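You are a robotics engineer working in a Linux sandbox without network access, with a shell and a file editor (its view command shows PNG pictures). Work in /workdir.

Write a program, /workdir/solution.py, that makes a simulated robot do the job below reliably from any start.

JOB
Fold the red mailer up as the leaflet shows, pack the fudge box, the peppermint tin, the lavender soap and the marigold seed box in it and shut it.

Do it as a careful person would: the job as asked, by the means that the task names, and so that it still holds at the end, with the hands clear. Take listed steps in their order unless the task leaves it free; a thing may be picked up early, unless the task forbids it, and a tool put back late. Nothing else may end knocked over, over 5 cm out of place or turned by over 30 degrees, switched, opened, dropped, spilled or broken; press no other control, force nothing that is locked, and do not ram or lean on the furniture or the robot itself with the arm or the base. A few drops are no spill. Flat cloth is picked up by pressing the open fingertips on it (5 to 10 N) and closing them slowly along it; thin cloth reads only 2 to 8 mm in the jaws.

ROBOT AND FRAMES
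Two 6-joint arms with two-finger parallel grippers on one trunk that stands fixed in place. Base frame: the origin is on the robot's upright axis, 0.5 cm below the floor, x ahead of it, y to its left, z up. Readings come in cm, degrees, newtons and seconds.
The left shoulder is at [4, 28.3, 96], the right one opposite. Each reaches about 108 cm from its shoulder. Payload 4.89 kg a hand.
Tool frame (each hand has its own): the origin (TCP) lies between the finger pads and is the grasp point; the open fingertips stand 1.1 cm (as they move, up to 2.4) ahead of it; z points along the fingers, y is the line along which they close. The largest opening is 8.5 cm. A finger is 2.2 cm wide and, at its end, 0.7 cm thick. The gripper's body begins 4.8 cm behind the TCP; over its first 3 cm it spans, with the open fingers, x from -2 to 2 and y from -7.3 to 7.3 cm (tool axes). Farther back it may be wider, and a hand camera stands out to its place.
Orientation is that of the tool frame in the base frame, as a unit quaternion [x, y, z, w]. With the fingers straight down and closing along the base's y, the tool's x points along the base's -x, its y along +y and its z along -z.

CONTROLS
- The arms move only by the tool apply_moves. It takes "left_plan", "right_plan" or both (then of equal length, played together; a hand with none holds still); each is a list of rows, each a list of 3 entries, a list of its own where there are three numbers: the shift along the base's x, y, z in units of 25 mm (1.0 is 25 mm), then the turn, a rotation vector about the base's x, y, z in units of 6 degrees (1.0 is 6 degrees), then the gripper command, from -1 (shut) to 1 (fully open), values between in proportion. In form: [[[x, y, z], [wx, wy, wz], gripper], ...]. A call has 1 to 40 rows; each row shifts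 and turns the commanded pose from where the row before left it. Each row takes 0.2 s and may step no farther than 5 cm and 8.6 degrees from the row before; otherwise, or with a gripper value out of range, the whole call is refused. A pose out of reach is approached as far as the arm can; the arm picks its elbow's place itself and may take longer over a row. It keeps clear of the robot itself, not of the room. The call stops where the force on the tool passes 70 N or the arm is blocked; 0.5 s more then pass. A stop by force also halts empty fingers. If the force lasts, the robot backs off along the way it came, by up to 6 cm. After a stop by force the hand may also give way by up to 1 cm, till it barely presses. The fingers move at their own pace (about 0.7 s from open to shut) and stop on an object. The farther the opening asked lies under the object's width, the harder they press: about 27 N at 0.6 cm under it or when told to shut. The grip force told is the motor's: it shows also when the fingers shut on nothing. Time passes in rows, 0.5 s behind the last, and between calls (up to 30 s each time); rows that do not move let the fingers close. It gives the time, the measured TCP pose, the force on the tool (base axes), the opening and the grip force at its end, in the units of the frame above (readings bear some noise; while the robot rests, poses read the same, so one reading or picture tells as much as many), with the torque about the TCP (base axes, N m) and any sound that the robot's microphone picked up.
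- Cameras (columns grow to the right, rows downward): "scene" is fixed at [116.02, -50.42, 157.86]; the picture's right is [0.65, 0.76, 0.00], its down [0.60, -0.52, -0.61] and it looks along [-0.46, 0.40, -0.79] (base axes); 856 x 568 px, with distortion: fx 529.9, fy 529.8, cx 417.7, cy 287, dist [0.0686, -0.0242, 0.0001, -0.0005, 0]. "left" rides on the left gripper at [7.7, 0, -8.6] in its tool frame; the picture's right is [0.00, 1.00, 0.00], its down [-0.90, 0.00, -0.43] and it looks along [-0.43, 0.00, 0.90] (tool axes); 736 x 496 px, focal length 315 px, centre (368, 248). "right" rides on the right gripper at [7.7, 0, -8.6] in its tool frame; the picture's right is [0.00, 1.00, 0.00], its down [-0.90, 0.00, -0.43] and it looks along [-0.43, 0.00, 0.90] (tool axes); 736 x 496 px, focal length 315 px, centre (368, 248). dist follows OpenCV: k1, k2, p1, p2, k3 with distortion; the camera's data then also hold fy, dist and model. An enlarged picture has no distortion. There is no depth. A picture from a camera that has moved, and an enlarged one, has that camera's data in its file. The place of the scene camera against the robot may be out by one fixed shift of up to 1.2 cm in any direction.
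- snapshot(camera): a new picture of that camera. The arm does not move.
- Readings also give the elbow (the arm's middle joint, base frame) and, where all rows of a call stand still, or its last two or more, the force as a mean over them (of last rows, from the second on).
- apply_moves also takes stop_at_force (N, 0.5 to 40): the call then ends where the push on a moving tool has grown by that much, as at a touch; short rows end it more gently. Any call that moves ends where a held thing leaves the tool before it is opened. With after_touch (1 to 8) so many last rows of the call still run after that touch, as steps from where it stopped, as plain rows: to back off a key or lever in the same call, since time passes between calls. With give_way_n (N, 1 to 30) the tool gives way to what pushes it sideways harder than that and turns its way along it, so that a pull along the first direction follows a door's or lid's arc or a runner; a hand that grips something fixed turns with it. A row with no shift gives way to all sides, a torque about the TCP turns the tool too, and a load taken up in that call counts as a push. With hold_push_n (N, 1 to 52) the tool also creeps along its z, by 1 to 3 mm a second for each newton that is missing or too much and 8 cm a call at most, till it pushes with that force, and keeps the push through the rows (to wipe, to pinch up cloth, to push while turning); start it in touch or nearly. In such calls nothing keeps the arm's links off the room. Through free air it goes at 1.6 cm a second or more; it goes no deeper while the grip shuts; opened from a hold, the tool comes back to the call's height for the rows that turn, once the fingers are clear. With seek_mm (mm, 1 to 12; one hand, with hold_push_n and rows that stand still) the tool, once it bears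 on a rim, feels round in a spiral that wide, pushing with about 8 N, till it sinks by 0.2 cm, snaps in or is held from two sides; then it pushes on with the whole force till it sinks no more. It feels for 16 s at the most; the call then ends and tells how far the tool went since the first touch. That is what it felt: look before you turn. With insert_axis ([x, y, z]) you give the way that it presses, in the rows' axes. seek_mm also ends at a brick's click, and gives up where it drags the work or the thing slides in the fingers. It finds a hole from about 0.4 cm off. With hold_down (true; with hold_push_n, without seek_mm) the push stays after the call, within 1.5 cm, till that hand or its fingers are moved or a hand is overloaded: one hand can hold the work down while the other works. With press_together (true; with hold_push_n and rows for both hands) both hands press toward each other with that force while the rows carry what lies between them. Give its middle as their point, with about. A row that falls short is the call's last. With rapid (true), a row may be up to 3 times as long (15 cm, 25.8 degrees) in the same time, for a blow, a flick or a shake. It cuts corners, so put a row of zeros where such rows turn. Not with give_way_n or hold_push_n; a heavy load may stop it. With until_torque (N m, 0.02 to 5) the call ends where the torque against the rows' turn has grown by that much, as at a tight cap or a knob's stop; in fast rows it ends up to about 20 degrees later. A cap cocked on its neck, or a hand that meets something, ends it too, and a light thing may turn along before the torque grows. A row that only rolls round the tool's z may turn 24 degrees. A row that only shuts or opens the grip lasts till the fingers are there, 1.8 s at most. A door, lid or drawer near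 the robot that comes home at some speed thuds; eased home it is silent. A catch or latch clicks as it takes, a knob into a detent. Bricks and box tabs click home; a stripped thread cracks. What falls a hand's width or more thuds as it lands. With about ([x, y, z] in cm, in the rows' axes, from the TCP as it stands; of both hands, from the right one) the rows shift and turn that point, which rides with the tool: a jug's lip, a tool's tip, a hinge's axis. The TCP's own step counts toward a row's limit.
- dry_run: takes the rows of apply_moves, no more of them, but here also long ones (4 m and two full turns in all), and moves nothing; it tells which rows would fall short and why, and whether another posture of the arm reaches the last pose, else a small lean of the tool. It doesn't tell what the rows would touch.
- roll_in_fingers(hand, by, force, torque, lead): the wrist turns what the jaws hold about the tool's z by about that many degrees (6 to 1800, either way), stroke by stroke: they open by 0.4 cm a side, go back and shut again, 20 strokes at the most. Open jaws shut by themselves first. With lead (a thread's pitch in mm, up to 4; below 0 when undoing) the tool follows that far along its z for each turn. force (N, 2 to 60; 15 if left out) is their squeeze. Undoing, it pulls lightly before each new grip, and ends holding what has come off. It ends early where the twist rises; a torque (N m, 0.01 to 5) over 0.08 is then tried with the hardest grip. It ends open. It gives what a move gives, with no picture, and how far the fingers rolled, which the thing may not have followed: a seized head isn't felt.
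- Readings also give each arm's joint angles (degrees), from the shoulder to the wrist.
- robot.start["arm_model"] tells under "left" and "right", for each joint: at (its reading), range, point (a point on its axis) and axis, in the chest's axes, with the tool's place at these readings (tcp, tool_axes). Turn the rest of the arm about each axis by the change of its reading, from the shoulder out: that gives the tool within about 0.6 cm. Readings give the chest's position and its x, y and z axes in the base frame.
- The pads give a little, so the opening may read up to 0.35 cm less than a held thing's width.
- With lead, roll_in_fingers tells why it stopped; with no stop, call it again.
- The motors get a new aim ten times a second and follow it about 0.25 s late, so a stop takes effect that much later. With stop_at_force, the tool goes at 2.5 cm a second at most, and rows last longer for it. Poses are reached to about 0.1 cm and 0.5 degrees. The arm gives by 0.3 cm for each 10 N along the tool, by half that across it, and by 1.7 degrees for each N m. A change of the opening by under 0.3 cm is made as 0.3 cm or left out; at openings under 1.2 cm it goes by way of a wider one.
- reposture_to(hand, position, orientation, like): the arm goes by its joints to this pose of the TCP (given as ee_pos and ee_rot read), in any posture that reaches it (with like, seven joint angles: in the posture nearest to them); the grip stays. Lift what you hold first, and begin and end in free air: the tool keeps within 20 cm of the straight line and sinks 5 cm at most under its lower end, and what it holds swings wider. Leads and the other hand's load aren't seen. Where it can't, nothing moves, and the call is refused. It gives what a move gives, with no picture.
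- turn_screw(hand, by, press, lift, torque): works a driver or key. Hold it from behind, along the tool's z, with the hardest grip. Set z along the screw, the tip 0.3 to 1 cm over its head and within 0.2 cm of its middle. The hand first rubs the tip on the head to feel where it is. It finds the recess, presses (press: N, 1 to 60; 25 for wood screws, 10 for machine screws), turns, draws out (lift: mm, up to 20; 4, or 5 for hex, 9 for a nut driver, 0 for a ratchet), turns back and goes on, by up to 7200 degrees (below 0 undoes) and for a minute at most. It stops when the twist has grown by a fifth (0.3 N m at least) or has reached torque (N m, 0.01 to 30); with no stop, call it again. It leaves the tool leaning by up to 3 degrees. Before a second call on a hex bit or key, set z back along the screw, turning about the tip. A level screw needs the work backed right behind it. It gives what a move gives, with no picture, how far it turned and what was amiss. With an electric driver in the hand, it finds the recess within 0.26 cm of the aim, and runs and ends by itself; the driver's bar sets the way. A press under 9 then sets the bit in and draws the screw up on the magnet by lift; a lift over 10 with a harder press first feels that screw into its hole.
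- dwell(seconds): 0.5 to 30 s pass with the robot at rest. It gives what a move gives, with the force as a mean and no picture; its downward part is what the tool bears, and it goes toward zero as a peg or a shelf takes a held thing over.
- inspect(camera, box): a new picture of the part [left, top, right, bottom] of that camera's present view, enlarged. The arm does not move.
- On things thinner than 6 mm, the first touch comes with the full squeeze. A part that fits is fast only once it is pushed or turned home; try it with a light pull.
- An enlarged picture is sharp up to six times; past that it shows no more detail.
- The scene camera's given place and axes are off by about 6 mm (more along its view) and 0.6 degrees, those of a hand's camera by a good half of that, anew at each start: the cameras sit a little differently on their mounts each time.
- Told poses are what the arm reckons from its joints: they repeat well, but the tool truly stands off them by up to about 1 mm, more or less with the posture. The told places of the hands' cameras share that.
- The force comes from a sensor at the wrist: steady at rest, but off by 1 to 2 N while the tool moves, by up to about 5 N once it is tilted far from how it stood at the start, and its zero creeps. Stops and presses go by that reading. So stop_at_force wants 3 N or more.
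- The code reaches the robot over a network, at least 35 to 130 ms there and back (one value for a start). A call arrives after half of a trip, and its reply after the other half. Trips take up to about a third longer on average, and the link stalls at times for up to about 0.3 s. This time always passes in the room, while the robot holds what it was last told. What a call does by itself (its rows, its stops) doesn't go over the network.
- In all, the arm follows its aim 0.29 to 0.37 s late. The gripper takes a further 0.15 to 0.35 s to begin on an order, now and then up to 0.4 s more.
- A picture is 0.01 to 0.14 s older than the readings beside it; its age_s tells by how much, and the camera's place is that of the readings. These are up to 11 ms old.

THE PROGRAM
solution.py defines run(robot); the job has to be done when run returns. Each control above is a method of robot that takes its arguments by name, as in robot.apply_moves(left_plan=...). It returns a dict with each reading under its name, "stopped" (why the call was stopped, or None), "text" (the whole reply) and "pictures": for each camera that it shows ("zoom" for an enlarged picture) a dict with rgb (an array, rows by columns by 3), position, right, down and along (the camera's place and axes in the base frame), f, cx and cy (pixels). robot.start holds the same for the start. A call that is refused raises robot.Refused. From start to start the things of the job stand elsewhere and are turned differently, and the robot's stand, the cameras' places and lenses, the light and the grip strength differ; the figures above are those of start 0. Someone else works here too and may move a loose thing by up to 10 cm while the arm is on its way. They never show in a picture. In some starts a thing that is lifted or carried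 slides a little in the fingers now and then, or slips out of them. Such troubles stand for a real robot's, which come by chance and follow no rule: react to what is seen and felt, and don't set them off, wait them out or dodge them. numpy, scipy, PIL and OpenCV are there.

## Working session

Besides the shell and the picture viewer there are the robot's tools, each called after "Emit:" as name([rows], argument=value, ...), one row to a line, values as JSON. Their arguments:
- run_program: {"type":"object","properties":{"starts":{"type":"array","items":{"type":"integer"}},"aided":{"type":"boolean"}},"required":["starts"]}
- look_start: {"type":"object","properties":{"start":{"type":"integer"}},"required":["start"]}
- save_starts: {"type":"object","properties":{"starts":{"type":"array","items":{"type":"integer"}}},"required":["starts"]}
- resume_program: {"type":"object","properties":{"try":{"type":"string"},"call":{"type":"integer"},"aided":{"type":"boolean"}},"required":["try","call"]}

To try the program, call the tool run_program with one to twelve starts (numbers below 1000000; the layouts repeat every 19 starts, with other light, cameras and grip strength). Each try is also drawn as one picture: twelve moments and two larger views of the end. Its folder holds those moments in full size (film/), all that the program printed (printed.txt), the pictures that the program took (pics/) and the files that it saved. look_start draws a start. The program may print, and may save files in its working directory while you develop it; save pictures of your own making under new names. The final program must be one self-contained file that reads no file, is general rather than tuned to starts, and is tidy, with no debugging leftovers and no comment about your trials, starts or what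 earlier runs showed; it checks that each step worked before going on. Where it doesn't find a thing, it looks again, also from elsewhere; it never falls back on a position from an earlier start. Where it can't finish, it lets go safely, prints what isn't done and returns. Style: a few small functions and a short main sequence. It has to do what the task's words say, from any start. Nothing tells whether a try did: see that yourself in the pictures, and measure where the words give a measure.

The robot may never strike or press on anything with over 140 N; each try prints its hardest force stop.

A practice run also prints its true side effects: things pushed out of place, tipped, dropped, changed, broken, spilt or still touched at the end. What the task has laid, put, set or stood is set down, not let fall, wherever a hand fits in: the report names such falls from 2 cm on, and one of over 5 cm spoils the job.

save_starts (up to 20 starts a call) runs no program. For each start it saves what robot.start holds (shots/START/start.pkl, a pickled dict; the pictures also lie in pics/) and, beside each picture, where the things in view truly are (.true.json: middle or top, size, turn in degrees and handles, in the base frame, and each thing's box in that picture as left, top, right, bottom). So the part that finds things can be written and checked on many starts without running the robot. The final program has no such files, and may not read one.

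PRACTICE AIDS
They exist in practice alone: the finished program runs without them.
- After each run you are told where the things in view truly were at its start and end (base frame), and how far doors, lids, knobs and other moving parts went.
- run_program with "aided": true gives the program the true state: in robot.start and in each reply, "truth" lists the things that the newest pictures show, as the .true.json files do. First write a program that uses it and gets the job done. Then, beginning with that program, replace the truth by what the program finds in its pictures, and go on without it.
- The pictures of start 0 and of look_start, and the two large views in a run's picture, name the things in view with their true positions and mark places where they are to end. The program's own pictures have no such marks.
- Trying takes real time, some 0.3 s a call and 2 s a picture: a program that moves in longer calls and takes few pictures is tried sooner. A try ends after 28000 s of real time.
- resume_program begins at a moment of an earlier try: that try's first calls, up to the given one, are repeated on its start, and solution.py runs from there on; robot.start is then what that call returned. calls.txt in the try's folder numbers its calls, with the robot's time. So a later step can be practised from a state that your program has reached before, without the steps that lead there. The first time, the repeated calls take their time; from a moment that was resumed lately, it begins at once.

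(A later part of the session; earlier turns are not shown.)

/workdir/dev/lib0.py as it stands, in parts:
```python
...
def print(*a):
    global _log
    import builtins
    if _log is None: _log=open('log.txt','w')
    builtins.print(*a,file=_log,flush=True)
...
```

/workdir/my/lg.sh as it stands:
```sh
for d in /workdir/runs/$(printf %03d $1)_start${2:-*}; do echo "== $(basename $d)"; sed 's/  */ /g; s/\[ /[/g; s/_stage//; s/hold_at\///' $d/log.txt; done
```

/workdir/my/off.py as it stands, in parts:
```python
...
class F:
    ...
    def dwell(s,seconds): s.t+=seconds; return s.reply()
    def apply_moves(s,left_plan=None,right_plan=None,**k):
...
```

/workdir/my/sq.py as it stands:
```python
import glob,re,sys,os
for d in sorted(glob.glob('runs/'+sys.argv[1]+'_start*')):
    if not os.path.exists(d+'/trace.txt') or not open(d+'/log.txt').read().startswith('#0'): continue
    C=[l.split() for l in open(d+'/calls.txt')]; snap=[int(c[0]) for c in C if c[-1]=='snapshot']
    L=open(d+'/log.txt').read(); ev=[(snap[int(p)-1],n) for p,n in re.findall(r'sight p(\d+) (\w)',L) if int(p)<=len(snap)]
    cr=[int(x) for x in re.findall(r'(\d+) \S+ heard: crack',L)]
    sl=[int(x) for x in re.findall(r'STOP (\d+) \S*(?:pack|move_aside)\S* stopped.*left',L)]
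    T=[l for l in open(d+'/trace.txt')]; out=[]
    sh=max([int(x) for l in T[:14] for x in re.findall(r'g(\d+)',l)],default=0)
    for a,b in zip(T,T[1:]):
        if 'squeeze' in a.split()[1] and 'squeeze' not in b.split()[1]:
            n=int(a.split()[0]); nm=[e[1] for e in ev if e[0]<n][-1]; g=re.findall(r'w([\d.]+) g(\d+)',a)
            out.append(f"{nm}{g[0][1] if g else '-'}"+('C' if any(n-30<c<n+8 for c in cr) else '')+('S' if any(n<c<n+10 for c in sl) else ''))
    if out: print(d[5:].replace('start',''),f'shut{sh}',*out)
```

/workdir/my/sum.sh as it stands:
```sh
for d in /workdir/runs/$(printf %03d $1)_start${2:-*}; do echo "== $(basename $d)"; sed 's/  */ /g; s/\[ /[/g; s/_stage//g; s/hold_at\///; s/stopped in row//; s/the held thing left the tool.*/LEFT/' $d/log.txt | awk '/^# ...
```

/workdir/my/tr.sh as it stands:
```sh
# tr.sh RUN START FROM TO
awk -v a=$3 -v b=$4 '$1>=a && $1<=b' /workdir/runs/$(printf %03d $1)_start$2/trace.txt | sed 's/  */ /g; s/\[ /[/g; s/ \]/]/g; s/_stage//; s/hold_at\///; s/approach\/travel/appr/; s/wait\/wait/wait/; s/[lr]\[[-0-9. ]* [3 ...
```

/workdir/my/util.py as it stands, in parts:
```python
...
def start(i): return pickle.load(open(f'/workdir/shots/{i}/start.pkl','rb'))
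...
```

Emit:
run_program(starts=[28,21,23,25,27,29,32,35,36,37], aided=true)

```text
start 28: the program ran to its end; ended at 142 s after 76 calls; force stops 0; side effects: none; picture: runs/058_start28/film.png
truly, at the start (base frame, cm): red mailer middle [70.5, -40.2, 74.7], turned -123.0 degrees; fudge box middle [79.7, 3.7, 75.6], turned 54.0 degrees; red mailer inside top [70.8, -40.4, 74.8], turned -123.0 degrees; peppermint tin middle [75.8, -5.4, 75.5], turned -6.0 degrees; lavender soap middle [73.3, -66.4, 75.5], turned -54.0 degrees; marigold seed box middle [71.6, -81.5, 75.4], turned -171.0 degrees; red mailer right front ear middle [56.9, -45.1, 74.7], turned to -0.0 degrees (shut 90.0, open 0.0); red mailer right inner wall middle [59.8, -56.4, 74.7], turned to 0.0 degrees (shut 90.0, open 0.0); red mailer right wall top middle [61.7, -53.6, 74.7], turned to 0.0 degrees (shut 90.0, open 0.0); red mailer right outer wall middle [63.6, -50.7, 74.7], turned to -0.0 degrees (shut 90.0, open 0.0); red mailer front wall middle [63.1, -35.4, 74.7], turned to 0.0 degrees (shut 90.0, open 0.0); red mailer left front ear middle [69.5, -25.9, 74.7], turned to -0.0 degrees (shut 90.0, open 0.0); red mailer right back ear middle [71.4, -54.6, 74.7], turned to 0.0 degrees (shut 90.0, open 0.0)
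truly, at the end (base frame, cm): red mailer middle [70.6, -30.3, 74.7], turned -124.0 degrees; fudge box middle [79.7, 3.7, 75.6], turned 54.0 degrees; red mailer inside top [70.9, -30.5, 74.8], turned -124.0 degrees; peppermint tin middle [90.2, -0.9, 75.5], turned 26.0 degrees; lavender soap middle [73.3, -66.4, 75.5], turned -54.0 degrees; marigold seed box middle [71.6, -81.5, 75.4], turned -171.0 degrees; red mailer left front ear middle [69.9, -15.9, 74.7], turned to 0.0 degrees (shut 90.0, open 0.0); red mailer left outer wall middle [77.6, -20.0, 74.7], turned to -0.0 degrees (shut 90.0, open 0.0); red mailer left wall top middle [79.6, -17.1, 74.7], turned to 0.0 degrees (shut 90.0, open 0.0); red mailer front wall middle [63.3, -25.3, 74.7], turned to -0.0 degrees (shut 90.0, open 0.0); red mailer left inner wall middle [81.5, -14.3, 74.7], turned to 0.0 degrees (shut 90.0, open 0.0); red mailer left back ear middle [84.2, -25.7, 74.7], turned to 0.0 degrees (shut 90.0, open 0.0); red mailer back wall middle [77.9, -35.3, 74.7], turned to -0.0 degrees (shut 90.0, open 0.0); red mailer right front ear middle [56.9, -34.9, 74.7], turned to 0.0 degrees (shut 90.0, open 0.0); red mailer right outer wall middle [63.5, -40.6, 74.7], turned to -0.0 degrees (shut 90.0, open 0.0); red mailer left lid wing middle [90.9, -31.5, 74.7], turned to 0.0 degrees (shut 90.0, open 0.0)
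truly, parts that move: red mailer right front ear turns from 90 (shut) to 0 (open) degrees: -0 at the start, -0 to -0 on the way, 0 at the end; red mailer right inner wall turns from 90 (shut) to 0 (open) degrees: 0 at the start, 0 to 0 on the way, 0 at the end; red mailer right wall top turns from 90 (shut) to 0 (open) degrees: 0 at the start, 0 to 0 on the way, 0 at the end; red mailer right outer wall turns from 90 (shut) to 0 (open) degrees: -0 at the start, -0 to -0 on the way, -0 at the end; red mailer front wall turns from 90 (shut) to 0 (open) degrees: 0 at the start, 0 to 0 on the way, -0 at the end; red mailer left front ear turns from 90 (shut) to 0 (open) degrees: -0 at the start, -0 to -0 on the way, 0 at the end; red mailer right back ear turns from 90 (shut) to 0 (open) degrees: 0 at the start, 0 to 0 on the way, 0 at the end; red mailer back wall turns from 90 (shut) to 0 (open) degrees: -0 at the start, -0 to -0 on the way, -0 at the end
Stopped because an arm was held up: out of reach. Not done: the front wall, the back wall, the left ears, the right ears, raising the right side, raising the left side, locking the right side, locking the left side, the right lid wing, the left lid wing, the tuck flap, packing the fudge box, packing the peppermint tin, packing the lavender soap, packing the marigold seed box, shutting the lid.

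start 21: the program ran to its end; ended at 1358 s after 760 calls; force stops 0; side effects: none; picture: runs/058_start21/film.png
truly, at the start (base frame, cm): red mailer middle [69.4, -14.2, 74.6], turned -43.0 degrees; fudge box middle [42.9, 11.1, 75.5], turned 129.0 degrees; red mailer inside top [69.7, -14.0, 74.8], turned -43.0 degrees; peppermint tin middle [68.3, 14.9, 75.3], turned -149.0 degrees; lavender soap middle [91.8, -31.9, 75.4], turned -92.0 degrees; marigold seed box middle [103.8, -39.2, 75.4], turned 35.0 degrees; red mailer left inner wall middle [55.2, -1.0, 74.6], turned to 0.0 degrees (shut 90.0, open 0.0); red mailer left wall top middle [57.7, -3.3, 74.6], turned to 0.0 degrees (shut 90.0, open 0.0); red mailer left back ear middle [66.9, -0.1, 74.6], turned to 0.0 degrees (shut 90.0, open 0.0); red mailer left outer wall middle [60.3, -5.7, 74.6], turned to -0.0 degrees (shut 90.0, open 0.0); red mailer left lid wing middle [73.7, 5.7, 74.6], turned to 0.0 degrees (shut 90.0, open 0.0); red mailer left front ear middle [55.1, -12.7, 74.6], turned to -0.0 degrees (shut 90.0, open 0.0); red mailer right front ear middle [71.9, -28.4, 74.6], turned to -0.0 degrees (shut 90.0, open 0.0); red mailer front wall middle [63.4, -20.6, 74.6], turned to 0.0 degrees (shut 90.0, open 0.0); red mailer back wall middle [75.4, -7.8, 74.6], turned to -0.0 degrees (shut 90.0, open 0.0); red mailer lid middle [81.3, -1.5, 74.6], turned to -0.0 degrees (shut 90.0, open 0.0)
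truly, at the end (base frame, cm): 
truly, parts that move: red mailer left inner wall turns from 90 (shut) to 0 (open) degrees: 0 at the start, 0 to 109.5 on the way, 86.3 at the end; red mailer left wall top turns from 90 (shut) to 0 (open) degrees: 0 at the start, 0 to 98.1 on the way, 94 at the end; red mailer left back ear turns from 90 (shut) to 0 (open) degrees: 0 at the start, -46.9 to 146.5 on the way, 89.5 at the end; red mailer left outer wall turns from 90 (shut) to 0 (open) degrees: -0 at the start, -0 to 90.4 on the way, 89.6 at the end; red mailer left lid wing turns from 90 (shut) to 0 (open) degrees: 0 at the start, 0 to 150.8 on the way, 88 at the end; red mailer left front ear turns from 90 (shut) to 0 (open) degrees: -0 at the start, -57.3 to 160.7 on the way, 89.5 at the end; red mailer right front ear turns from 90 (shut) to 0 (open) degrees: -0 at the start, -57.3 to 162.3 on the way, 89.5 at the end; red mailer front wall turns from 90 (shut) to 0 (open) degrees: 0 at the start, 0 to 154.7 on the way, 89.2 at the end

start 23: the program ran to its end; ended at 1340 s after 716 calls; force stops 1, the hardest at 70 N; side effects: none; picture: runs/058_start23/film.png
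truly, at the start (base frame, cm): red mailer middle [66.6, -9.6, 74.7], turned -13.0 degrees; fudge box middle [34.7, -2.3, 75.6], turned 23.0 degrees; red mailer inside top [66.7, -9.2, 74.9], turned -13.0 degrees; peppermint tin middle [50.5, 12.4, 75.4], turned -73.0 degrees; lavender soap middle [94.9, 3.5, 75.6], turned -106.0 degrees; marigold seed box middle [96.2, -8.4, 75.5], turned -112.0 degrees; mailer leaflet middle [74.1, 35.8, 87.8], turned -6.0 degrees; red mailer left front ear middle [53.5, -15.5, 74.7], turned to -0.0 degrees (shut 90.0, open 0.0); red mailer tuck flap middle [72.3, 15.5, 74.7], turned to -0.0 degrees (shut 90.0, open 0.0); red mailer front wall middle [64.7, -18.1, 74.7], turned to 0.0 degrees (shut 90.0, open 0.0); red mailer left lid wing middle [60.2, 9.8, 74.7], turned to 0.0 degrees (shut 90.0, open 0.0); red mailer lid middle [70.5, 7.5, 74.7], turned to -0.0 degrees (shut 90.0, open 0.0); red mailer right front ear middle [75.9, -20.6, 74.7], turned to -0.0 degrees (shut 90.0, open 0.0); red mailer left outer wall middle [54.4, -6.8, 74.7], turned to -0.0 degrees (shut 90.0, open 0.0); red mailer left wall top middle [51.0, -6.0, 74.7], turned to 0.0 degrees (shut 90.0, open 0.0); red mailer left inner wall middle [47.7, -5.3, 74.7], turned to 0.0 degrees (shut 90.0, open 0.0)
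truly, at the end (base frame, cm): mailer leaflet middle [74.1, 35.8, 87.8], turned -6.0 degrees
truly, parts that move: red mailer left front ear turns from 90 (shut) to 0 (open) degrees: -0 at the start, -58.9 to 160 on the way, 89.5 at the end; red mailer tuck flap turns from 90 (shut) to 0 (open) degrees: -0 at the start, -0 to 115.1 on the way, 88.1 at the end; red mailer front wall turns from 90 (shut) to 0 (open) degrees: 0 at the start, 0 to 155.1 on the way, 89.5 at the end; red mailer left lid wing turns from 90 (shut) to 0 (open) degrees: 0 at the start, 0 to 152.6 on the way, 88.1 at the end; red mailer lid turns from 90 (shut) to 0 (open) degrees: -0 at the start, -4 to 91.5 on the way, 91.5 at the end; red mailer right front ear turns from 90 (shut) to 0 (open) degrees: -0 at the start, -58.9 to 159.1 on the way, 89.5 at the end; red mailer left outer wall turns from 90 (shut) to 0 (open) degrees: -0 at the start, -0 to 90.4 on the way, 89.6 at the end; red mailer left wall top turns from 90 (shut) to 0 (open) degrees: 0 at the start, 0 to 98.2 on the way, 94.5 at the end

start 25: the program ran to its end; ended at 1279 s after 698 calls; force stops 0; side effects: none; picture: runs/058_start25/film.png
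truly, at the start (base frame, cm): red mailer middle [70.0, -5.0, 75.1], turned -19.0 degrees; fudge box middle [45.5, 1.7, 75.9], turned 76.0 degrees; red mailer inside top [70.1, -4.7, 75.2], turned -19.0 degrees; peppermint tin middle [39.9, -15.2, 75.8], turned -154.0 degrees; lavender soap middle [97.3, -1.6, 76.0], turned -21.0 degrees; marigold seed box middle [94.3, 13.2, 75.9], turned 13.0 degrees; mailer leaflet middle [72.7, 34.2, 88.2], turned 4.0 degrees; red mailer left lid wing middle [65.6, 14.9, 75.1], turned to 0.0 degrees (shut 90.0, open 0.0); red mailer left back ear middle [61.9, 6.8, 75.1], turned to 0.0 degrees (shut 90.0, open 0.0); red mailer tuck flap middle [78.2, 19.3, 75.1], turned to -0.0 degrees (shut 90.0, open 0.0); red mailer lid middle [75.6, 11.5, 75.1], turned to -0.0 degrees (shut 90.0, open 0.0); red mailer left front ear middle [56.3, -9.6, 75.1], turned to -0.0 degrees (shut 90.0, open 0.0); red mailer back wall middle [72.8, 3.3, 75.1], turned to -0.0 degrees (shut 90.0, open 0.0); red mailer front wall middle [67.2, -13.4, 75.1], turned to 0.0 degrees (shut 90.0, open 0.0); red mailer left wall top middle [54.8, 0.1, 75.1], turned to 0.0 degrees (shut 90.0, open 0.0); red mailer left outer wall middle [58.1, -1.1, 75.1], turned to -0.0 degrees (shut 90.0, open 0.0)
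truly, at the end (base frame, cm): red mailer middle [55.9, -5.8, 75.1], turned -52.0 degrees; mailer leaflet middle [72.7, 34.2, 88.2], turned 4.0 degrees; black piano key middle [56.6, 59.6, 76.3], turned -84.0 degrees; note d piano key middle [53.5, 64.7, 75.7], turned -84.0 degrees
truly, parts that move: red mailer left lid wing turns from 90 (shut) to 0 (open) degrees: 0 at the start, 0 to 150.6 on the way, 88.6 at the end; red mailer left back ear turns from 90 (shut) to 0 (open) degrees: 0 at the start, -54.4 to 145.7 on the way, 89.5 at the end; red mailer tuck flap turns from 90 (shut) to 0 (open) degrees: -0 at the start, -0 to 114.8 on the way, 88.3 at the end; red mailer lid turns from 90 (shut) to 0 (open) degrees: -0 at the start, -4 to 91.3 on the way, 91.3 at the end; red mailer left front ear turns from 90 (shut) to 0 (open) degrees: -0 at the start, -61.5 to 157.9 on the way, 89.5 at the end; red mailer back wall turns from 90 (shut) to 0 (open) degrees: -0 at the start, -0 to 154.8 on the way, 91.1 at the end; red mailer front wall turns from 90 (shut) to 0 (open) degrees: 0 at the start, 0 to 155.9 on the way, 89.3 at the end; red mailer left wall top turns from 90 (shut) to 0 (open) degrees: 0 at the start, 0 to 98.2 on the way, 93.5 at the end

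start 27: the program ran to its end; ended at 1221 s after 652 calls; force stops 0; side effects: none; picture: runs/058_start27/film.png
truly, at the start (base frame, cm): red mailer middle [68.8, -9.1, 75.1], turned 20.0 degrees; fudge box middle [26.8, -10.3, 76.0], turned 65.0 degrees; red mailer inside top [68.6, -8.7, 75.3], turned 20.0 degrees; peppermint tin middle [35.1, 2.4, 75.9], turned -82.0 degrees; lavender soap middle [97.8, -12.0, 76.0], turned 101.0 degrees; marigold seed box middle [90.7, -20.8, 75.8], turned 28.0 degrees; mailer leaflet middle [64.0, 32.9, 88.2], turned -1.0 degrees; red mailer tuck flap middle [59.8, 15.0, 75.1], turned to -0.0 degrees (shut 90.0, open 0.0); red mailer lid middle [62.7, 7.3, 75.1], turned to -0.0 degrees (shut 90.0, open 0.0); red mailer right lid wing middle [72.5, 11.0, 75.1], turned to 0.0 degrees (shut 90.0, open 0.0); red mailer left lid wing middle [52.8, 3.6, 75.1], turned to 0.0 degrees (shut 90.0, open 0.0); red mailer left front ear middle [61.1, -21.2, 75.1], turned to -0.0 degrees (shut 90.0, open 0.0); red mailer back wall middle [65.7, -0.8, 75.1], turned to -0.0 degrees (shut 90.0, open 0.0); red mailer front wall middle [71.9, -17.3, 75.1], turned to 0.0 degrees (shut 90.0, open 0.0); red mailer right back ear middle [76.5, 3.1, 75.1], turned to 0.0 degrees (shut 90.0, open 0.0); red mailer left back ear middle [55.0, -5.0, 75.1], turned to 0.0 degrees (shut 90.0, open 0.0)
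truly, at the end (base frame, cm): mailer leaflet middle [64.0, 32.9, 88.2], turned -1.0 degrees; brass thumb nut middle [70.1, 56.5, 75.7], turned 178.0 degrees
truly, parts that move: red mailer tuck flap turns from 90 (shut) to 0 (open) degrees: -0 at the start, -0 to 112.4 on the way, 88.1 at the end; red mailer lid turns from 90 (shut) to 0 (open) degrees: -0 at the start, -1.3 to 91.5 on the way, 91.5 at the end; red mailer right lid wing turns from 90 (shut) to 0 (open) degrees: 0 at the start, 0 to 150.9 on the way, 89.1 at the end; red mailer left lid wing turns from 90 (shut) to 0 (open) degrees: 0 at the start, 0 to 154.1 on the way, 88.4 at the end; red mailer left front ear turns from 90 (shut) to 0 (open) degrees: -0 at the start, -58.4 to 159.2 on the way, 89.5 at the end; red mailer back wall turns from 90 (shut) to 0 (open) degrees: -0 at the start, -0 to 153 on the way, 90.9 at the end; red mailer front wall turns from 90 (shut) to 0 (open) degrees: 0 at the start, 0 to 155.1 on the way, 89.4 at the end; red mailer right back ear turns from 90 (shut) to 0 (open) degrees: 0 at the start, -48.1 to 148 on the way, 89.5 at the end

start 29: the program ran to its end; ended at 1345 s after 742 calls; force stops 0; side effects: none; picture: runs/058_start29/film.png
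truly, at the start (base frame, cm): red mailer middle [72.3, 3.9, 74.3], turned 18.0 degrees; fudge box middle [39.7, -0.9, 75.2], turned -174.0 degrees; red mailer inside top [72.1, 4.3, 74.5], turned 18.0 degrees; peppermint tin middle [48.1, -7.7, 75.1], turned 82.0 degrees; lavender soap middle [89.6, -4.7, 75.2], turned -150.0 degrees; marigold seed box middle [101.8, 13.1, 75.1], turned 48.0 degrees; red mailer left lid wing middle [56.8, 17.2, 74.3], turned to 0.0 degrees (shut 90.0, open 0.0); red mailer lid middle [66.8, 20.4, 74.3], turned to -0.0 degrees (shut 90.0, open 0.0); red mailer tuck flap middle [64.2, 28.3, 74.3], turned to -0.0 degrees (shut 90.0, open 0.0); red mailer left back ear middle [58.6, 8.5, 74.3], turned to 0.0 degrees (shut 90.0, open 0.0); red mailer back wall middle [69.5, 12.3, 74.3], turned to -0.0 degrees (shut 90.0, open 0.0); mailer leaflet middle [65.7, 44.1, 87.5], turned 2.0 degrees; red mailer right lid wing middle [76.8, 23.8, 74.3], turned to 0.0 degrees (shut 90.0, open 0.0); red mailer left outer wall middle [60.4, -0.1, 74.3], turned to -0.0 degrees (shut 90.0, open 0.0); red mailer left wall top middle [57.1, -1.1, 74.3], turned to 0.0 degrees (shut 90.0, open 0.0); red mailer left inner wall middle [53.8, -2.2, 74.3], turned to 0.0 degrees (shut 90.0, open 0.0)
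truly, at the end (base frame, cm): mailer leaflet middle [65.7, 44.1, 87.5], turned 2.0 degrees
truly, parts that move: red mailer left lid wing turns from 90 (shut) to 0 (open) degrees: 0 at the start, 0 to 151 on the way, 88 at the end; red mailer lid turns from 90 (shut) to 0 (open) degrees: -0 at the start, -10.1 to 91.5 on the way, 91.5 at the end; red mailer tuck flap turns from 90 (shut) to 0 (open) degrees: -0 at the start, -0 to 117.7 on the way, 88.1 at the end; red mailer left back ear turns from 90 (shut) to 0 (open) degrees: 0 at the start, -57.8 to 145.4 on the way, 89.5 at the end; red mailer back wall turns from 90 (shut) to 0 (open) degrees: -0 at the start, -0 to 156 on the way, 90.9 at the end; red mailer right lid wing turns from 90 (shut) to 0 (open) degrees: 0 at the start, 0 to 152 on the way, 89 at the end; red mailer left outer wall turns from 90 (shut) to 0 (open) degrees: -0 at the start, -0 to 90.4 on the way, 89.6 at the end; red mailer left wall top turns from 90 (shut) to 0 (open) degrees: 0 at the start, 0 to 98.1 on the way, 94.2 at the end

start 32: the program ran to its end; ended at 2039 s after 1098 calls; force stops 1, the hardest at 70 N; side effects: gift seeds broken; picture: runs/058_start32/film.png
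truly, at the start (base frame, cm): red mailer middle [62.1, 5.6, 73.7], turned -171.0 degrees; fudge box middle [31.7, -17.3, 74.6], turned 98.0 degrees; red mailer inside top [62.2, 5.2, 73.9], turned -171.0 degrees; peppermint tin middle [41.3, -7.0, 74.4], turned -176.0 degrees; lavender soap middle [87.1, -11.5, 74.5], turned 130.0 degrees; marigold seed box middle [97.3, 0.1, 74.5], turned 81.0 degrees; mailer leaflet middle [71.5, 31.5, 86.9], turned -1.0 degrees; red mailer front wall middle [60.8, 14.3, 73.7], turned to 0.0 degrees (shut 90.0, open 0.0); red mailer tuck flap middle [66.2, -19.8, 73.7], turned to -0.0 degrees (shut 90.0, open 0.0); red mailer left front ear middle [72.1, 16.0, 73.7], turned to -0.0 degrees (shut 90.0, open 0.0); red mailer right front ear middle [49.4, 12.4, 73.7], turned to -0.0 degrees (shut 90.0, open 0.0); red mailer lid middle [64.9, -11.6, 73.7], turned to -0.0 degrees (shut 90.0, open 0.0); red mailer right lid wing middle [54.5, -13.3, 73.7], turned to 0.0 degrees (shut 90.0, open 0.0); red mailer left lid wing middle [75.3, -10.0, 73.7], turned to 0.0 degrees (shut 90.0, open 0.0); red mailer left outer wall middle [74.5, 7.6, 73.7], turned to -0.0 degrees (shut 90.0, open 0.0); red mailer right outer wall middle [49.8, 3.6, 73.7], turned to -0.0 degrees (shut 90.0, open 0.0)
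truly, at the end (base frame, cm): red mailer middle [57.5, -3.9, 73.7], turned -52.0 degrees; fudge box middle [55.9, -1.0, 74.9], turned -142.0 degrees; red mailer inside top [57.8, -3.7, 73.9], turned -52.0 degrees; peppermint tin middle [55.9, -1.0, 76.7], turned 38.0 degrees; lavender soap middle [59.9, -6.2, 74.8], turned -141.0 degrees; marigold seed box middle [83.9, 6.9, 74.5], turned 156.0 degrees; mailer leaflet middle [71.4, 31.5, 86.9], turned -1.0 degrees; note d piano key middle [54.7, 64.5, 74.4], turned -86.0 degrees
truly, parts that move: red mailer front wall turns from 90 (shut) to 0 (open) degrees: 0 at the start, 0 to 155.2 on the way, 89.9 at the end; red mailer tuck flap turns from 90 (shut) to 0 (open) degrees: -0 at the start, -0 to 81.4 on the way, 45.2 at the end; red mailer left front ear turns from 90 (shut) to 0 (open) degrees: -0 at the start, -59.2 to 158.7 on the way, 89.5 at the end; red mailer right front ear turns from 90 (shut) to 0 (open) degrees: -0 at the start, -59.2 to 156.6 on the way, 89.5 at the end; red mailer lid turns from 90 (shut) to 0 (open) degrees: -0 at the start, -1.4 to 8.7 on the way, 0.1 at the end; red mailer right lid wing turns from 90 (shut) to 0 (open) degrees: 0 at the start, 0 to 154.9 on the way, 88.5 at the end; red mailer left lid wing turns from 90 (shut) to 0 (open) degrees: 0 at the start, 0 to 154.8 on the way, 88.6 at the end; red mailer left outer wall turns from 90 (shut) to 0 (open) degrees: -0 at the start, -0 to 90.4 on the way, 89.6 at the end
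Stopped because the marigold seed box could not be packed. Not done: packing the marigold seed box, shutting the lid.

start 35: the program ran to its end; ended at 1230 s after 646 calls; force stops 0; side effects: gift seeds broken; picture: runs/058_start35/film.png
truly, at the start (base frame, cm): red mailer middle [65.3, -7.8, 74.0], turned 2.0 degrees; fudge box middle [36.1, -20.1, 74.8], turned -16.0 degrees; red mailer inside top [65.3, -7.4, 74.1], turned 2.0 degrees; peppermint tin middle [43.9, 4.2, 74.7], turned 127.0 degrees; lavender soap middle [105.0, -12.7, 74.8], turned -98.0 degrees; marigold seed box middle [93.5, -3.8, 74.8], turned -144.0 degrees; mailer leaflet middle [69.7, 32.5, 87.1], turned -2.0 degrees; red mailer left front ear middle [54.2, -17.0, 74.0], turned to -0.0 degrees (shut 90.0, open 0.0); red mailer tuck flap middle [64.2, 17.9, 74.0], turned to -0.0 degrees (shut 90.0, open 0.0); red mailer front wall middle [65.7, -16.6, 74.0], turned to 0.0 degrees (shut 90.0, open 0.0); red mailer lid middle [64.6, 9.6, 74.0], turned to -0.0 degrees (shut 90.0, open 0.0); red mailer right lid wing middle [75.1, 10.1, 74.0], turned to 0.0 degrees (shut 90.0, open 0.0); red mailer left outer wall middle [52.8, -8.4, 74.0], turned to -0.0 degrees (shut 90.0, open 0.0); red mailer left wall top middle [49.3, -8.5, 74.0], turned to 0.0 degrees (shut 90.0, open 0.0); red mailer left inner wall middle [45.9, -8.7, 74.0], turned to 0.0 degrees (shut 90.0, open 0.0); red mailer left lid wing middle [54.0, 9.2, 74.0], turned to 0.0 degrees (shut 90.0, open 0.0)
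truly, at the end (base frame, cm): mailer leaflet middle [69.7, 32.5, 87.1], turned -2.0 degrees; brass thumb nut middle [68.9, 56.7, 74.6], turned -180.0 degrees
truly, parts that move: red mailer left front ear turns from 90 (shut) to 0 (open) degrees: -0 at the start, -59.6 to 158.3 on the way, 89.5 at the end; red mailer tuck flap turns from 90 (shut) to 0 (open) degrees: -0 at the start, -0 to 114.2 on the way, 88.1 at the end; red mailer front wall turns from 90 (shut) to 0 (open) degrees: 0 at the start, 0 to 155.3 on the way, 89.6 at the end; red mailer lid turns from 90 (shut) to 0 (open) degrees: -0 at the start, -14.3 to 91.5 on the way, 91.5 at the end; red mailer right lid wing turns from 90 (shut) to 0 (open) degrees: 0 at the start, 0 to 151.5 on the way, 89 at the end; red mailer left outer wall turns from 90 (shut) to 0 (open) degrees: -0 at the start, -0 to 90.4 on the way, 89.6 at the end; red mailer left wall top turns from 90 (shut) to 0 (open) degrees: 0 at the start, 0 to 98.2 on the way, 94.2 at the end; red mailer left inner wall turns from 90 (shut) to 0 (open) degrees: 0 at the start, 0 to 110.1 on the way, 85.9 at the end

start 36: the program ran to its end; ended at 1344 s after 745 calls; force stops 0; side effects: none; picture: runs/058_start36/film.png
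truly, at the start (base frame, cm): red mailer middle [54.5, 0.7, 73.8], turned -109.0 degrees; fudge box middle [34.1, -12.2, 74.6], turned 161.0 degrees; red mailer inside top [54.8, 0.5, 74.0], turned -109.0 degrees; peppermint tin middle [37.5, 14.6, 74.5], turned 40.0 degrees; lavender soap middle [94.4, 14.3, 74.7], turned -48.0 degrees; marigold seed box middle [105.2, -10.5, 74.5], turned 95.0 degrees; red mailer left front ear middle [50.1, 14.4, 73.8], turned to -0.0 degrees (shut 90.0, open 0.0); red mailer left inner wall middle [60.8, 19.0, 73.8], turned to 0.0 degrees (shut 90.0, open 0.0); red mailer left wall top middle [59.7, 15.8, 73.8], turned to 0.0 degrees (shut 90.0, open 0.0); red mailer left outer wall middle [58.6, 12.5, 73.8], turned to -0.0 degrees (shut 90.0, open 0.0); mailer leaflet middle [72.0, 36.1, 86.9], turned -4.0 degrees; red mailer right back ear middle [58.9, -13.0, 73.8], turned to 0.0 degrees (shut 90.0, open 0.0); red mailer right lid wing middle [67.5, -15.0, 73.8], turned to 0.0 degrees (shut 90.0, open 0.0); red mailer right wall top middle [49.2, -14.4, 73.8], turned to -0.0 degrees (shut 90.0, open 0.0); red mailer right inner wall middle [48.1, -17.7, 73.8], turned to -0.0 degrees (shut 90.0, open 0.0); red mailer right outer wall middle [50.4, -11.1, 73.8], turned to -0.0 degrees (shut 90.0, open 0.0)
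truly, at the end (base frame, cm): mailer leaflet middle [72.0, 36.1, 86.9], turned -4.0 degrees
truly, parts that move: red mailer left front ear turns from 90 (shut) to 0 (open) degrees: -0 at the start, -60.6 to 157.9 on the way, 89.5 at the end; red mailer left inner wall turns from 90 (shut) to 0 (open) degrees: 0 at the start, -0.1 to 110.2 on the way, 87.2 at the end; red mailer left wall top turns from 90 (shut) to 0 (open) degrees: 0 at the start, 0 to 98.1 on the way, 92.2 at the end; red mailer left outer wall turns from 90 (shut) to 0 (open) degrees: -0 at the start, -0 to 90.1 on the way, 89.6 at the end; red mailer right back ear turns from 90 (shut) to 0 (open) degrees: 0 at the start, -54.5 to 147.4 on the way, 89.5 at the end; red mailer right lid wing turns from 90 (shut) to 0 (open) degrees: 0 at the start, 0 to 152.3 on the way, 89 at the end; red mailer right wall top turns from 90 (shut) to 0 (open) degrees: -0 at the start, -0.5 to 97.4 on the way, 92.3 at the end; red mailer right inner wall turns from 90 (shut) to 0 (open) degrees: -0 at the start, -0 to 109.9 on the way, 87.1 at the end

start 37: the program ran to its end; ended at 1262 s after 698 calls; force stops 0; side effects: none; picture: runs/058_start37/film.png
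truly, at the start (base frame, cm): red mailer middle [61.7, -35.9, 74.0], turned -56.0 degrees; fudge box middle [35.1, -15.0, 74.8], turned 168.0 degrees; red mailer inside top [62.1, -35.6, 74.1], turned -56.0 degrees; peppermint tin middle [44.7, 0.7, 74.8], turned 1.0 degrees; lavender soap middle [92.7, -58.3, 74.8], turned 131.0 degrees; marigold seed box middle [90.3, -36.5, 74.7], turned -142.0 degrees; red mailer front wall middle [54.5, -40.8, 74.0], turned to 0.0 degrees (shut 90.0, open 0.0); red mailer left front ear middle [48.1, -31.3, 74.0], turned to -0.0 degrees (shut 90.0, open 0.0); red mailer right front ear middle [61.1, -50.2, 74.0], turned to -0.0 degrees (shut 90.0, open 0.0); red mailer left outer wall middle [54.7, -25.5, 74.0], turned to -0.0 degrees (shut 90.0, open 0.0); red mailer left wall top middle [52.7, -22.7, 74.0], turned to 0.0 degrees (shut 90.0, open 0.0); red mailer left inner wall middle [50.8, -19.8, 74.0], turned to 0.0 degrees (shut 90.0, open 0.0); red mailer left lid wing middle [70.2, -17.3, 74.0], turned to 0.0 degrees (shut 90.0, open 0.0); red mailer left back ear middle [62.4, -21.5, 74.0], turned to 0.0 degrees (shut 90.0, open 0.0); red mailer right outer wall middle [68.8, -46.2, 74.0], turned to -0.0 degrees (shut 90.0, open 0.0); red mailer right wall top middle [70.7, -49.1, 74.0], turned to 0.0 degrees (shut 90.0, open 0.0)
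truly, at the end (base frame, cm): red mailer right wall top middle [60.4, -16.5, 80.3], turned to 83.3 degrees (shut 90.0, open 0.0)
truly, parts that move: red mailer front wall turns from 90 (shut) to 0 (open) degrees: 0 at the start, 0 to 154.9 on the way, 89.7 at the end; red mailer left front ear turns from 90 (shut) to 0 (open) degrees: -0 at the start, -58.1 to 159.6 on the way, 89.5 at the end; red mailer right front ear turns from 90 (shut) to 0 (open) degrees: -0 at the start, -58.1 to 159.8 on the way, 89.5 at the end; red mailer left outer wall turns from 90 (shut) to 0 (open) degrees: -0 at the start, -0.1 to 90.4 on the way, 89.6 at the end; red mailer left wall top turns from 90 (shut) to 0 (open) degrees: 0 at the start, -0.4 to 98.1 on the way, 94.2 at the end; red mailer left inner wall turns from 90 (shut) to 0 (open) degrees: 0 at the start, 0 to 107 on the way, 85.3 at the end; red mailer left lid wing turns from 90 (shut) to 0 (open) degrees: 0 at the start, 0 to 152.7 on the way, 88.9 at the end; red mailer left back ear turns from 90 (shut) to 0 (open) degrees: 0 at the start, -76.4 to 149 on the way, 89.5 at the end
```

```bash
cd /workdir && sh my/sum.sh 58 | grep -vE 'LEFT|MOVED [0-9]* shut' | sed -E 's/END.* (liw=[0-9]+).* (lwt=[0-9]+).* (riw=[0-9]+).* (rwt=[0-9]+).*/END \1 \2 \3 \4/' | cut -c1-150; python3 my/sq.py 058; sh my/lg.sh 58 28 | cut -c1-130 | head -30
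```

```text
== 058_start21
#16 END liw=86 lwt=94 riw=88 rwt=92
== 058_start23
#1  STOP 103 front/fold_front/bear  1 (left hand): the force on the tool passed i
#1  TROUBLE 103 an arm was held up:  1 (left hand): the force on the tool passed its limit at 70 N (the readings are from after the stop); the command
#1 the front wall call 114 t=201
#16 END liw=86 lwt=94 riw=87 rwt=92
== 058_start25
#16 END liw=86 lwt=94 riw=97 rwt=82
== 058_start27
#16 END liw=86 lwt=94 riw=97 rwt=82
== 058_start28
#1  TROUBLE 68 an arm was held up: out of reach ['front', 'calibrate', 'travel', 'move']
#1 PRINT Stopped because an arm was held up: out of reach. 
#1 END 76 t=142 
== 058_start29
#1  MOVED 21 front/push_blank/clear_zone/move_aside/pick_up/travel/see peppermint tin [-1.7 2.5 0. ]
#16 END liw=86 lwt=94 riw=87 rwt=92
== 058_start32
#1  STOP 67 front/push_blank/push_along/follow  3 (right hand): the force on the tool passed 
#1  TROUBLE 67 an arm was held up:  3 (right hand): the force on the tool passed its limit at 70 N (the readings are from after the stop); the command
#1 the front wall call 78 t=148
#3 the left ears call 252 t=458
#15  648 pack/move_aside/pick_up/squeeze heard: crack
#15  TROUBLE 858 the marigold seed box could not be packed ['pack']
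#15 packing the marigold seed box call 858 t=1585
#15  TROUBLE 938 the marigold seed box could not be packed ['pack']
#15 packing the marigold seed box call 938 t=1736
#15  TROUBLE 1018 the marigold seed box could not be packed ['pack']
#15 packing the marigold seed box call 1018 t=1888
#15  TROUBLE 1098 the marigold seed box could not be packed ['pack']
#15 PRINT Stopped because the marigold seed box could not be packed. 
#15 END liw=85 lwt=94 riw=92 rwt=88
== 058_start35
#15  597 pack/pick_up/squeeze heard: crack
#16 END liw=86 lwt=94 riw=87 rwt=92
== 058_start36
#16 END liw=87 lwt=92 riw=87 rwt=92
== 058_start37
#16 shutting the lid call 668 t=1209
#16 END liw=85 lwt=94 riw=96 rwt=83
058_21 shut27 l29 p20 f2 f2 p19 l19 m5 m4S
058_23 shut80 p87S f3 p68 l52 l52 m5 m3
058_25 shut21 f3 f4S p18 l18 l18 m2
058_27 shut19 p18 f4 p18 l18 l18 m4
058_28 shut38 p47
058_29 shut41 p30 l25 f4 f3 p26 l20 m2 m2
058_32 shut36 p38 l42 f6 p25 l26 m-C m- m2
058_35 shut53 p31 m5 f2 p31 l62 l30 m6C
058_36 shut76 p49 f- f2 p41 l31 l41 m4 m4
058_37 shut38 p28 m2 p23 f3 p28 l28 m2
== 058_start28
#0 finding the things call 0 t=0
 loc 12 p6 feel_table 0.1 n597 e[0 3 1] 1 
 sight p6 fudge True [79.7 3.4] 57 e[3. 2.] -3 ds[-0.4 -0.6 -0.3] tilt0
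 sight p6 peppe True [75.6 -5.4] 175 e[-2. 0.] -1 ds[-0.2 -0.6 -0. ] tilt0
 sight p6 laven True [73.1 -66. ] 125 e[-5. 0.] 1 ds[-0.2 -0.3 -0.2] tilt0
 sight p6 marig True [71.3 -81.1] 188 e[-2. 4.] 1 ds[-0.1 0.1 0.2] tilt0
#1 the front wall call 17 t=32
 place 22 [74.3 -6.1] -34
 place 21 [70.3 -30.1] -124
 place 48 [70.3 -18.1] -34
 place 21 [70.3 -30.1] -124
 sight p7 peppe True [75.7 -5.1] 173 e[-2. 2.] 1 ds[-0.7 -0.2 0. ] tilt0
 loc 41 p10 push_blank 0.0 n288 e[0 3 1] 1 
 loc 47 p13 push_blank/push_along 0.5 n210 e[0 3 1] -0 
 loc 51 p16 push_blank/push_along 0.3 n216 e[0 2 1] 0 
 loc 55 p19 push_blank/push_along 0.3 n195 e[-1 3 1] 0 
 place 13 [70.3 -30.2] -124
 TROUBLE 68 an arm was held up: out of reach ['front', 'calibrate', 'travel', 'move']
PRINT Stopped because an arm was held up: out of reach. Not done: the front wall, the back wall, the left ears, the right ears, ra
END 76 t=142 
```

```bash
cd /workdir && sh my/tr.sh 58 28 62 76 | cut -c1-130; grep -E '^(6[6-9]|7[0-2]) ' runs/058_start28/trace.txt | cut -c1-200| sed 's/  */ /g' | head -5; echo; sh my/lg.sh 58 35 | grep marig; sh my/tr.sh 58 35 584 612 | sed -E 's/ [rl]\[[^]]*\]//; s/ e\[.*//; s/pick_up\///' | tr '\n' ';'; echo; echo;  sh my/lg.sh 58 32 | grep 'sight.*marig' | head -5; sh my/tr.sh 58 32 636 690 | grep -v wait | sed -E 's/ [rl]\[[^]]*\]//; s/ e\[.*//; s/pick_up\///' | tr '\n' ';'; sh my/tr.sh 58 32 637 639;  sh my/lg.sh 58 32 | sed -n '/#15/,$p' | head -16 | cut -c1-120
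```

```text
63 calibrate/travel r[9.9 2.8 19.4] F[-1 1 1] w0.0 g35 e[-1 3 1] 0 
64 travel/wait r[9.9 2.8 19.4] F[-1 1 1] w0.0 g35 e[-1 3 1] 0 
66 rest/travel e[-1 3 1] 0 
67 travel/wait e[-1 3 1] 0 
68 calibrate/travel l[-9.8 -5.1 20.1] F[0 0 0] w0.0 g40 e[-1 3 1] 0 
69 let_go l[-9.8 -5.1 20.1] F[1 1 0] w2.01 e[-1 3 1] 0 
70 let_go l[-9.8 -5.3 21.5] F[0 0 0] w2.01 e[-1 3 1] 0 
71 let_go l[-9.8 -5.3 21.5] F[0 0 0] w4.0 e[-1 3 1] 0 
72 let_go l[-9.9 -5.5 22.4] F[0 0 0] w4.0 e[-1 3 1] 0 
73 let_go l[-9.9 -5.5 22.4] F[0 0 0] w6.01 e[-1 3 1] 0 
74 let_go l[-9.9 -5.7 23.4] F[0 0 0] w6.01 e[-1 3 1] 0 
75 let_go l[-9.9 -5.7 23.4] F[0 0 0] w8.0 e[-1 3 1] 0 
76 let_go l[-10. -5.9 24.3] F[0 0 -1] w8.0 e[-1 3 1] 0 
66 front_stage/calibrate/rest/travel l[-50.7 -57. 39.4] F[-1 -1 0] w8.53 r[21.8 -7.2 39.5] F[0 1 0] w8.53 e[-1 3 1] 0 
67 front_stage/calibrate/rest/travel/wait/wait l[-50.6 -57.1 39.4] F[-1 0 0] w8.53 r[21.8 -7.2 39.5] F[0 1 0] w8.53 e[-1 3 1] 0 
68 front_stage/calibrate/travel l[-9.8 -5.1 20.1] F[0 0 0] w0.0 g40 r[21.8 -7.2 39.5] F[0 1 0] w8.53 e[-1 3 1] 0 
69 let_go l[-9.8 -5.1 20.1] F[1 1 0] w2.01 r[21.8 -7.2 39.5] F[0 1 0] w8.53 e[-1 3 1] 0 
70 let_go l[-9.8 -5.3 21.5] F[0 0 0] w2.01 r[21.8 -7.2 39.5] F[0 1 0] w8.53 e[-1 3 1] 0 

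 sight p6 marig True [93.1 -4.1] 214 e[-5. -0.] 2 ds[0. -0. -0.] tilt0
 sight p25 marig True [93.6 -3.8] 216 e[1. -0.] -0 ds[-0.2 -0. -0. ] tilt0
#15 packing the marigold seed box call 563 t=1083
 sight p108 marig True [93.9 -16.9] 15 e[-2. -0.] -0 ds[-0.1 -0.2 -0. ] tilt0
584 squeeze F[0 -1 -1] w6.32;585 squeeze F[0 -1 -1] w3.72;586 squeeze/wait F[0 -1 -1] w3.72;587 squeeze F[0 -1 -1] w6.32;588 squeeze F[0 -1 -1] w3.72;589 squeeze/wait F[0 -1 -1] w3.72;590 squeeze F[0 -1 -1] w6.32;591 squeeze F[0 -1 -1] w3.64 g1;592 squeeze/wait F[0 -1 -1] w3.64 g1;593 holds/wait F[0 -1 -1] w3.64 g1;594 holds/wait F[0 -1 -1] w3.64 g1;595 holds/wait F[0 -1 -1] w3.64 g1;596 squeeze F[0 -1 -1] w6.37;597 squeeze F[0 -2 0] w3.43 g6;598 squeeze/wait F[0 -1 0] w3.43 g6;599 pack/pick_up F[-1 -1 -2] w3.43 g5;600 pack/travel F[0 0 -1] w3.43 g5;601 travel/wait F[0 0 -1] w3.43 g6;605 set_down/travel F[0 0 -1] w3.43 g6;606 travel/wait F[-1 0 -1] w3.43 g5;607 pack/set_down F[-2 -1 -1] w3.43 g6;608 pack/set_down F[-1 0 0] w3.43 g6;609 pack/set_down F[-1 0 -1] w4.39;610 pack/set_down F[-1 -1 -2] w4.39;611 pack/set_down F[-1 -1 -1] w4.39;612 lies_inside/travel F[0 -1 -1] w8.53;

 sight p6 marig True [97.1 -0.6] 81 e[7. -1.] 0 ds[-0.2 -0. 0.1] tilt0
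 sight p131 marig True [97.6 0.2] 80 e[-1. 3.] 1 ds[-0.1 -0.2 0.1] tilt0
 sight p132 marig True [97.7 0.2] 259 e[2. -2.] 1 ds[-0.8 -0.1 0.1] tilt0
 sight p133 marig True [97.8 0.2] 258 e[2. -2.] 1 ds[-1.5 -0.2 0.1] tilt0
 sight p134 marig False [84. 7.1] -24 e[-0. -2.] 0 ds[-1.5 -0.2 0.1] tilt0
636 squeeze F[2 -2 1] w6.12;638 squeeze F[2 -2 0] w8.51;639 squeeze F[2 -2 1] w6.12;641 squeeze F[2 -2 0] w8.51;642 squeeze F[2 -2 0] w6.04;647 squeeze F[2 -2 0] w8.51;648 squeeze F[1 -2 0] w5.87;649 squeeze F[1 -2 0] w5.87;651 squeeze F[1 -2 0] w8.51;652 squeeze F[1 -2 0] w5.83;654 squeeze F[1 -2 0] w8.51;655 squeeze F[1 -2 0] w5.72;657 squeeze F[1 -2 0] w8.51;658 squeeze F[1 -2 0] w5.64;660 squeeze F[1 -2 0] w8.51;661 squeeze F[1 -2 0] w5.64;663 squeeze F[1 -2 0] w8.51;664 squeeze F[1 -2 0] w5.53;666 squeeze F[1 -2 0] w8.51;667 squeeze F[1 -2 0] w5.43;669 squeeze F[1 -2 1] w8.51;670 squeeze F[1 -2 0] w5.32;672 squeeze F[1 -2 0] w8.51;673 move_aside/pick_up F[1 -2 0] w8.51;674 travel F[2 -2 0] w8.51;677 travel F[1 -2 1] w8.51;679 move_aside/pick_up F[1 -2 0] w7.92;680 squeeze F[1 -2 0] w5.72;682 squeeze F[1 -2 0] w7.92;683 squeeze F[1 -2 0] w5.64;685 squeeze F[1 -2 0] w7.92;686 squeeze F[1 -2 0] w5.53;688 squeeze F[1 -2 0] w7.92;689 squeeze F[1 -2 -1] w5.53;637 squeeze/wait l[20.4 33. 2.6] F[2 -2 1] w6.12 e[-1 -3 0] -0 
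638 pick_up/squeeze l[20.4 33. 2.6] F[2 -2 0] w8.51 e[-1 -3 0] -0 
639 pick_up/squeeze l[20.4 33. 2.6] F[2 -2 1] w6.12 e[-1 -3 0] -0 
#15 packing the marigold seed box call 617 t=1198
 sight p131 marig True [97.6 0.2] 80 e[-1. 3.] 1 ds[-0.1 -0.2 0.1] tilt0
 STOP 648 pack/move_aside/pick_up/squeeze stopped in row 1 (left hand): the held thing left the tool; 
 648 pack/move_aside/pick_up/squeeze heard: crack
 sight p132 marig True [97.7 0.2] 259 e[2. -2.] 1 ds[-0.8 -0.1 0.1] tilt0
 STOP 704 pack/move_aside/pick_up/squeeze stopped in row 1 (left hand): the held thing left the tool; 
 sight p133 marig True [97.8 0.2] 258 e[2. -2.] 1 ds[-1.5 -0.2 0.1] tilt0
 STOP 763 pack/move_aside/pick_up/squeeze stopped in row 1 (left hand): the held thing left the tool; 
 sight p134 marig False [84. 7.1] -24 e[-0. -2.] 0 ds[-1.5 -0.2 0.1] tilt0
 sight p137 marig True [84. 6.9] 246 e[0. -1.] 90 ds[-2. -0.2 0.1] tilt0
 sight p138 marig False [84. 6.9] 246 e[0. -1.] 90 ds[-2. -0.2 0.1] tilt0
 sight p141 marig True [84. 6.9] 246 e[0. -1.] 90 ds[-2. -0.2 0.1] tilt0
 sight p142 marig False [84. 6.9] 246 e[0. -1.] 90 ds[-2. -0.2 0.1] tilt0
 sight p145 marig True [84. 6.9] 246 e[0. -1.] 90 ds[-2. -0. 0.] tilt0
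 sight p146 marig False [84. 6.9] 246 e[0. -1.] 90 ds[-2. -0. 0.] tilt0
 sight p149 marig True [84. 6.9] 246 e[0. -1.] 90 ds[-2. -0.2 0.1] tilt0
```

```bash
cd /workdir && grep -E 'squeeze ' runs/058_start27/trace.txt | sed -E 's/ [rl]\[[^]]*\]//g; s/F\[[^]]*\]//g; s/ e\[.*//; s/pick_up\///' | sed -n '2,18p' | tr '\n' ';'; cat > solution.py <<'E'
def run(robot):
    H='right' if robot.start['right_ee_pos'][2]<90 else 'left'
    k=[1]
    def g(w,n=1,move=0):
        k[0]*=-1
        return robot.apply_moves(**{H+'_plan':[[[0,0,k[0]*move/n],[0,0,0],2*w/8.5-1]]*n})
    def s(r): return f"{r[H+'_gripper_width']:.2f}/{r[H+'_grasp_force']:.0f}"+('C' if 'crack' in r['text'] else '')+('S' if r['stopped'] else '')
    w=4.7
    while w>3:
        g(w+1); g(w); r=robot.dwell(seconds=1)
        if r[H+'_grasp_force']>1: break
        w-=.04
    for u in (-.08,-.04,0,.04,.08,.12,.16,.2,.28,.36):
        out=[]
        for back in (.4,2.4,2.4):
            g(w-u+back); robot.dwell(seconds=.5)
            out+=[s(g(w-u,1,.02))]+[s(robot.dwell(seconds=.5)) for _ in range(2)]+['|']
        print(f'{w-u:.2f}',*out)
E
```

```text
446 pack/squeeze  w4.74  w8.47;448 pack/squeeze  w6.92  w8.47;449 pack/squeeze  w4.62  w8.47;451 pack/squeeze  w6.92  w8.47;452 pack/squeeze  w4.51  w8.47;454 pack/squeeze  w6.92  w8.47;455 pack/squeeze  w4.51  w8.47;457 pack/squeeze  w6.92  w8.47;458 pack/squeeze  w4.44  w8.47;460 pack/squeeze  w6.92  w8.47;461 pack/squeeze  w4.37  w8.47;463 pack/squeeze  w6.96  w8.47;464 pack/squeeze  w4.33 g1  w8.47;469 pack/squeeze  w6.88  w8.47;470 pack/squeeze  w4.29 g1  w8.47;475 pack/squeeze  w6.88  w8.47;476 pack/squeeze  w4.25 g3  w8.47;
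```

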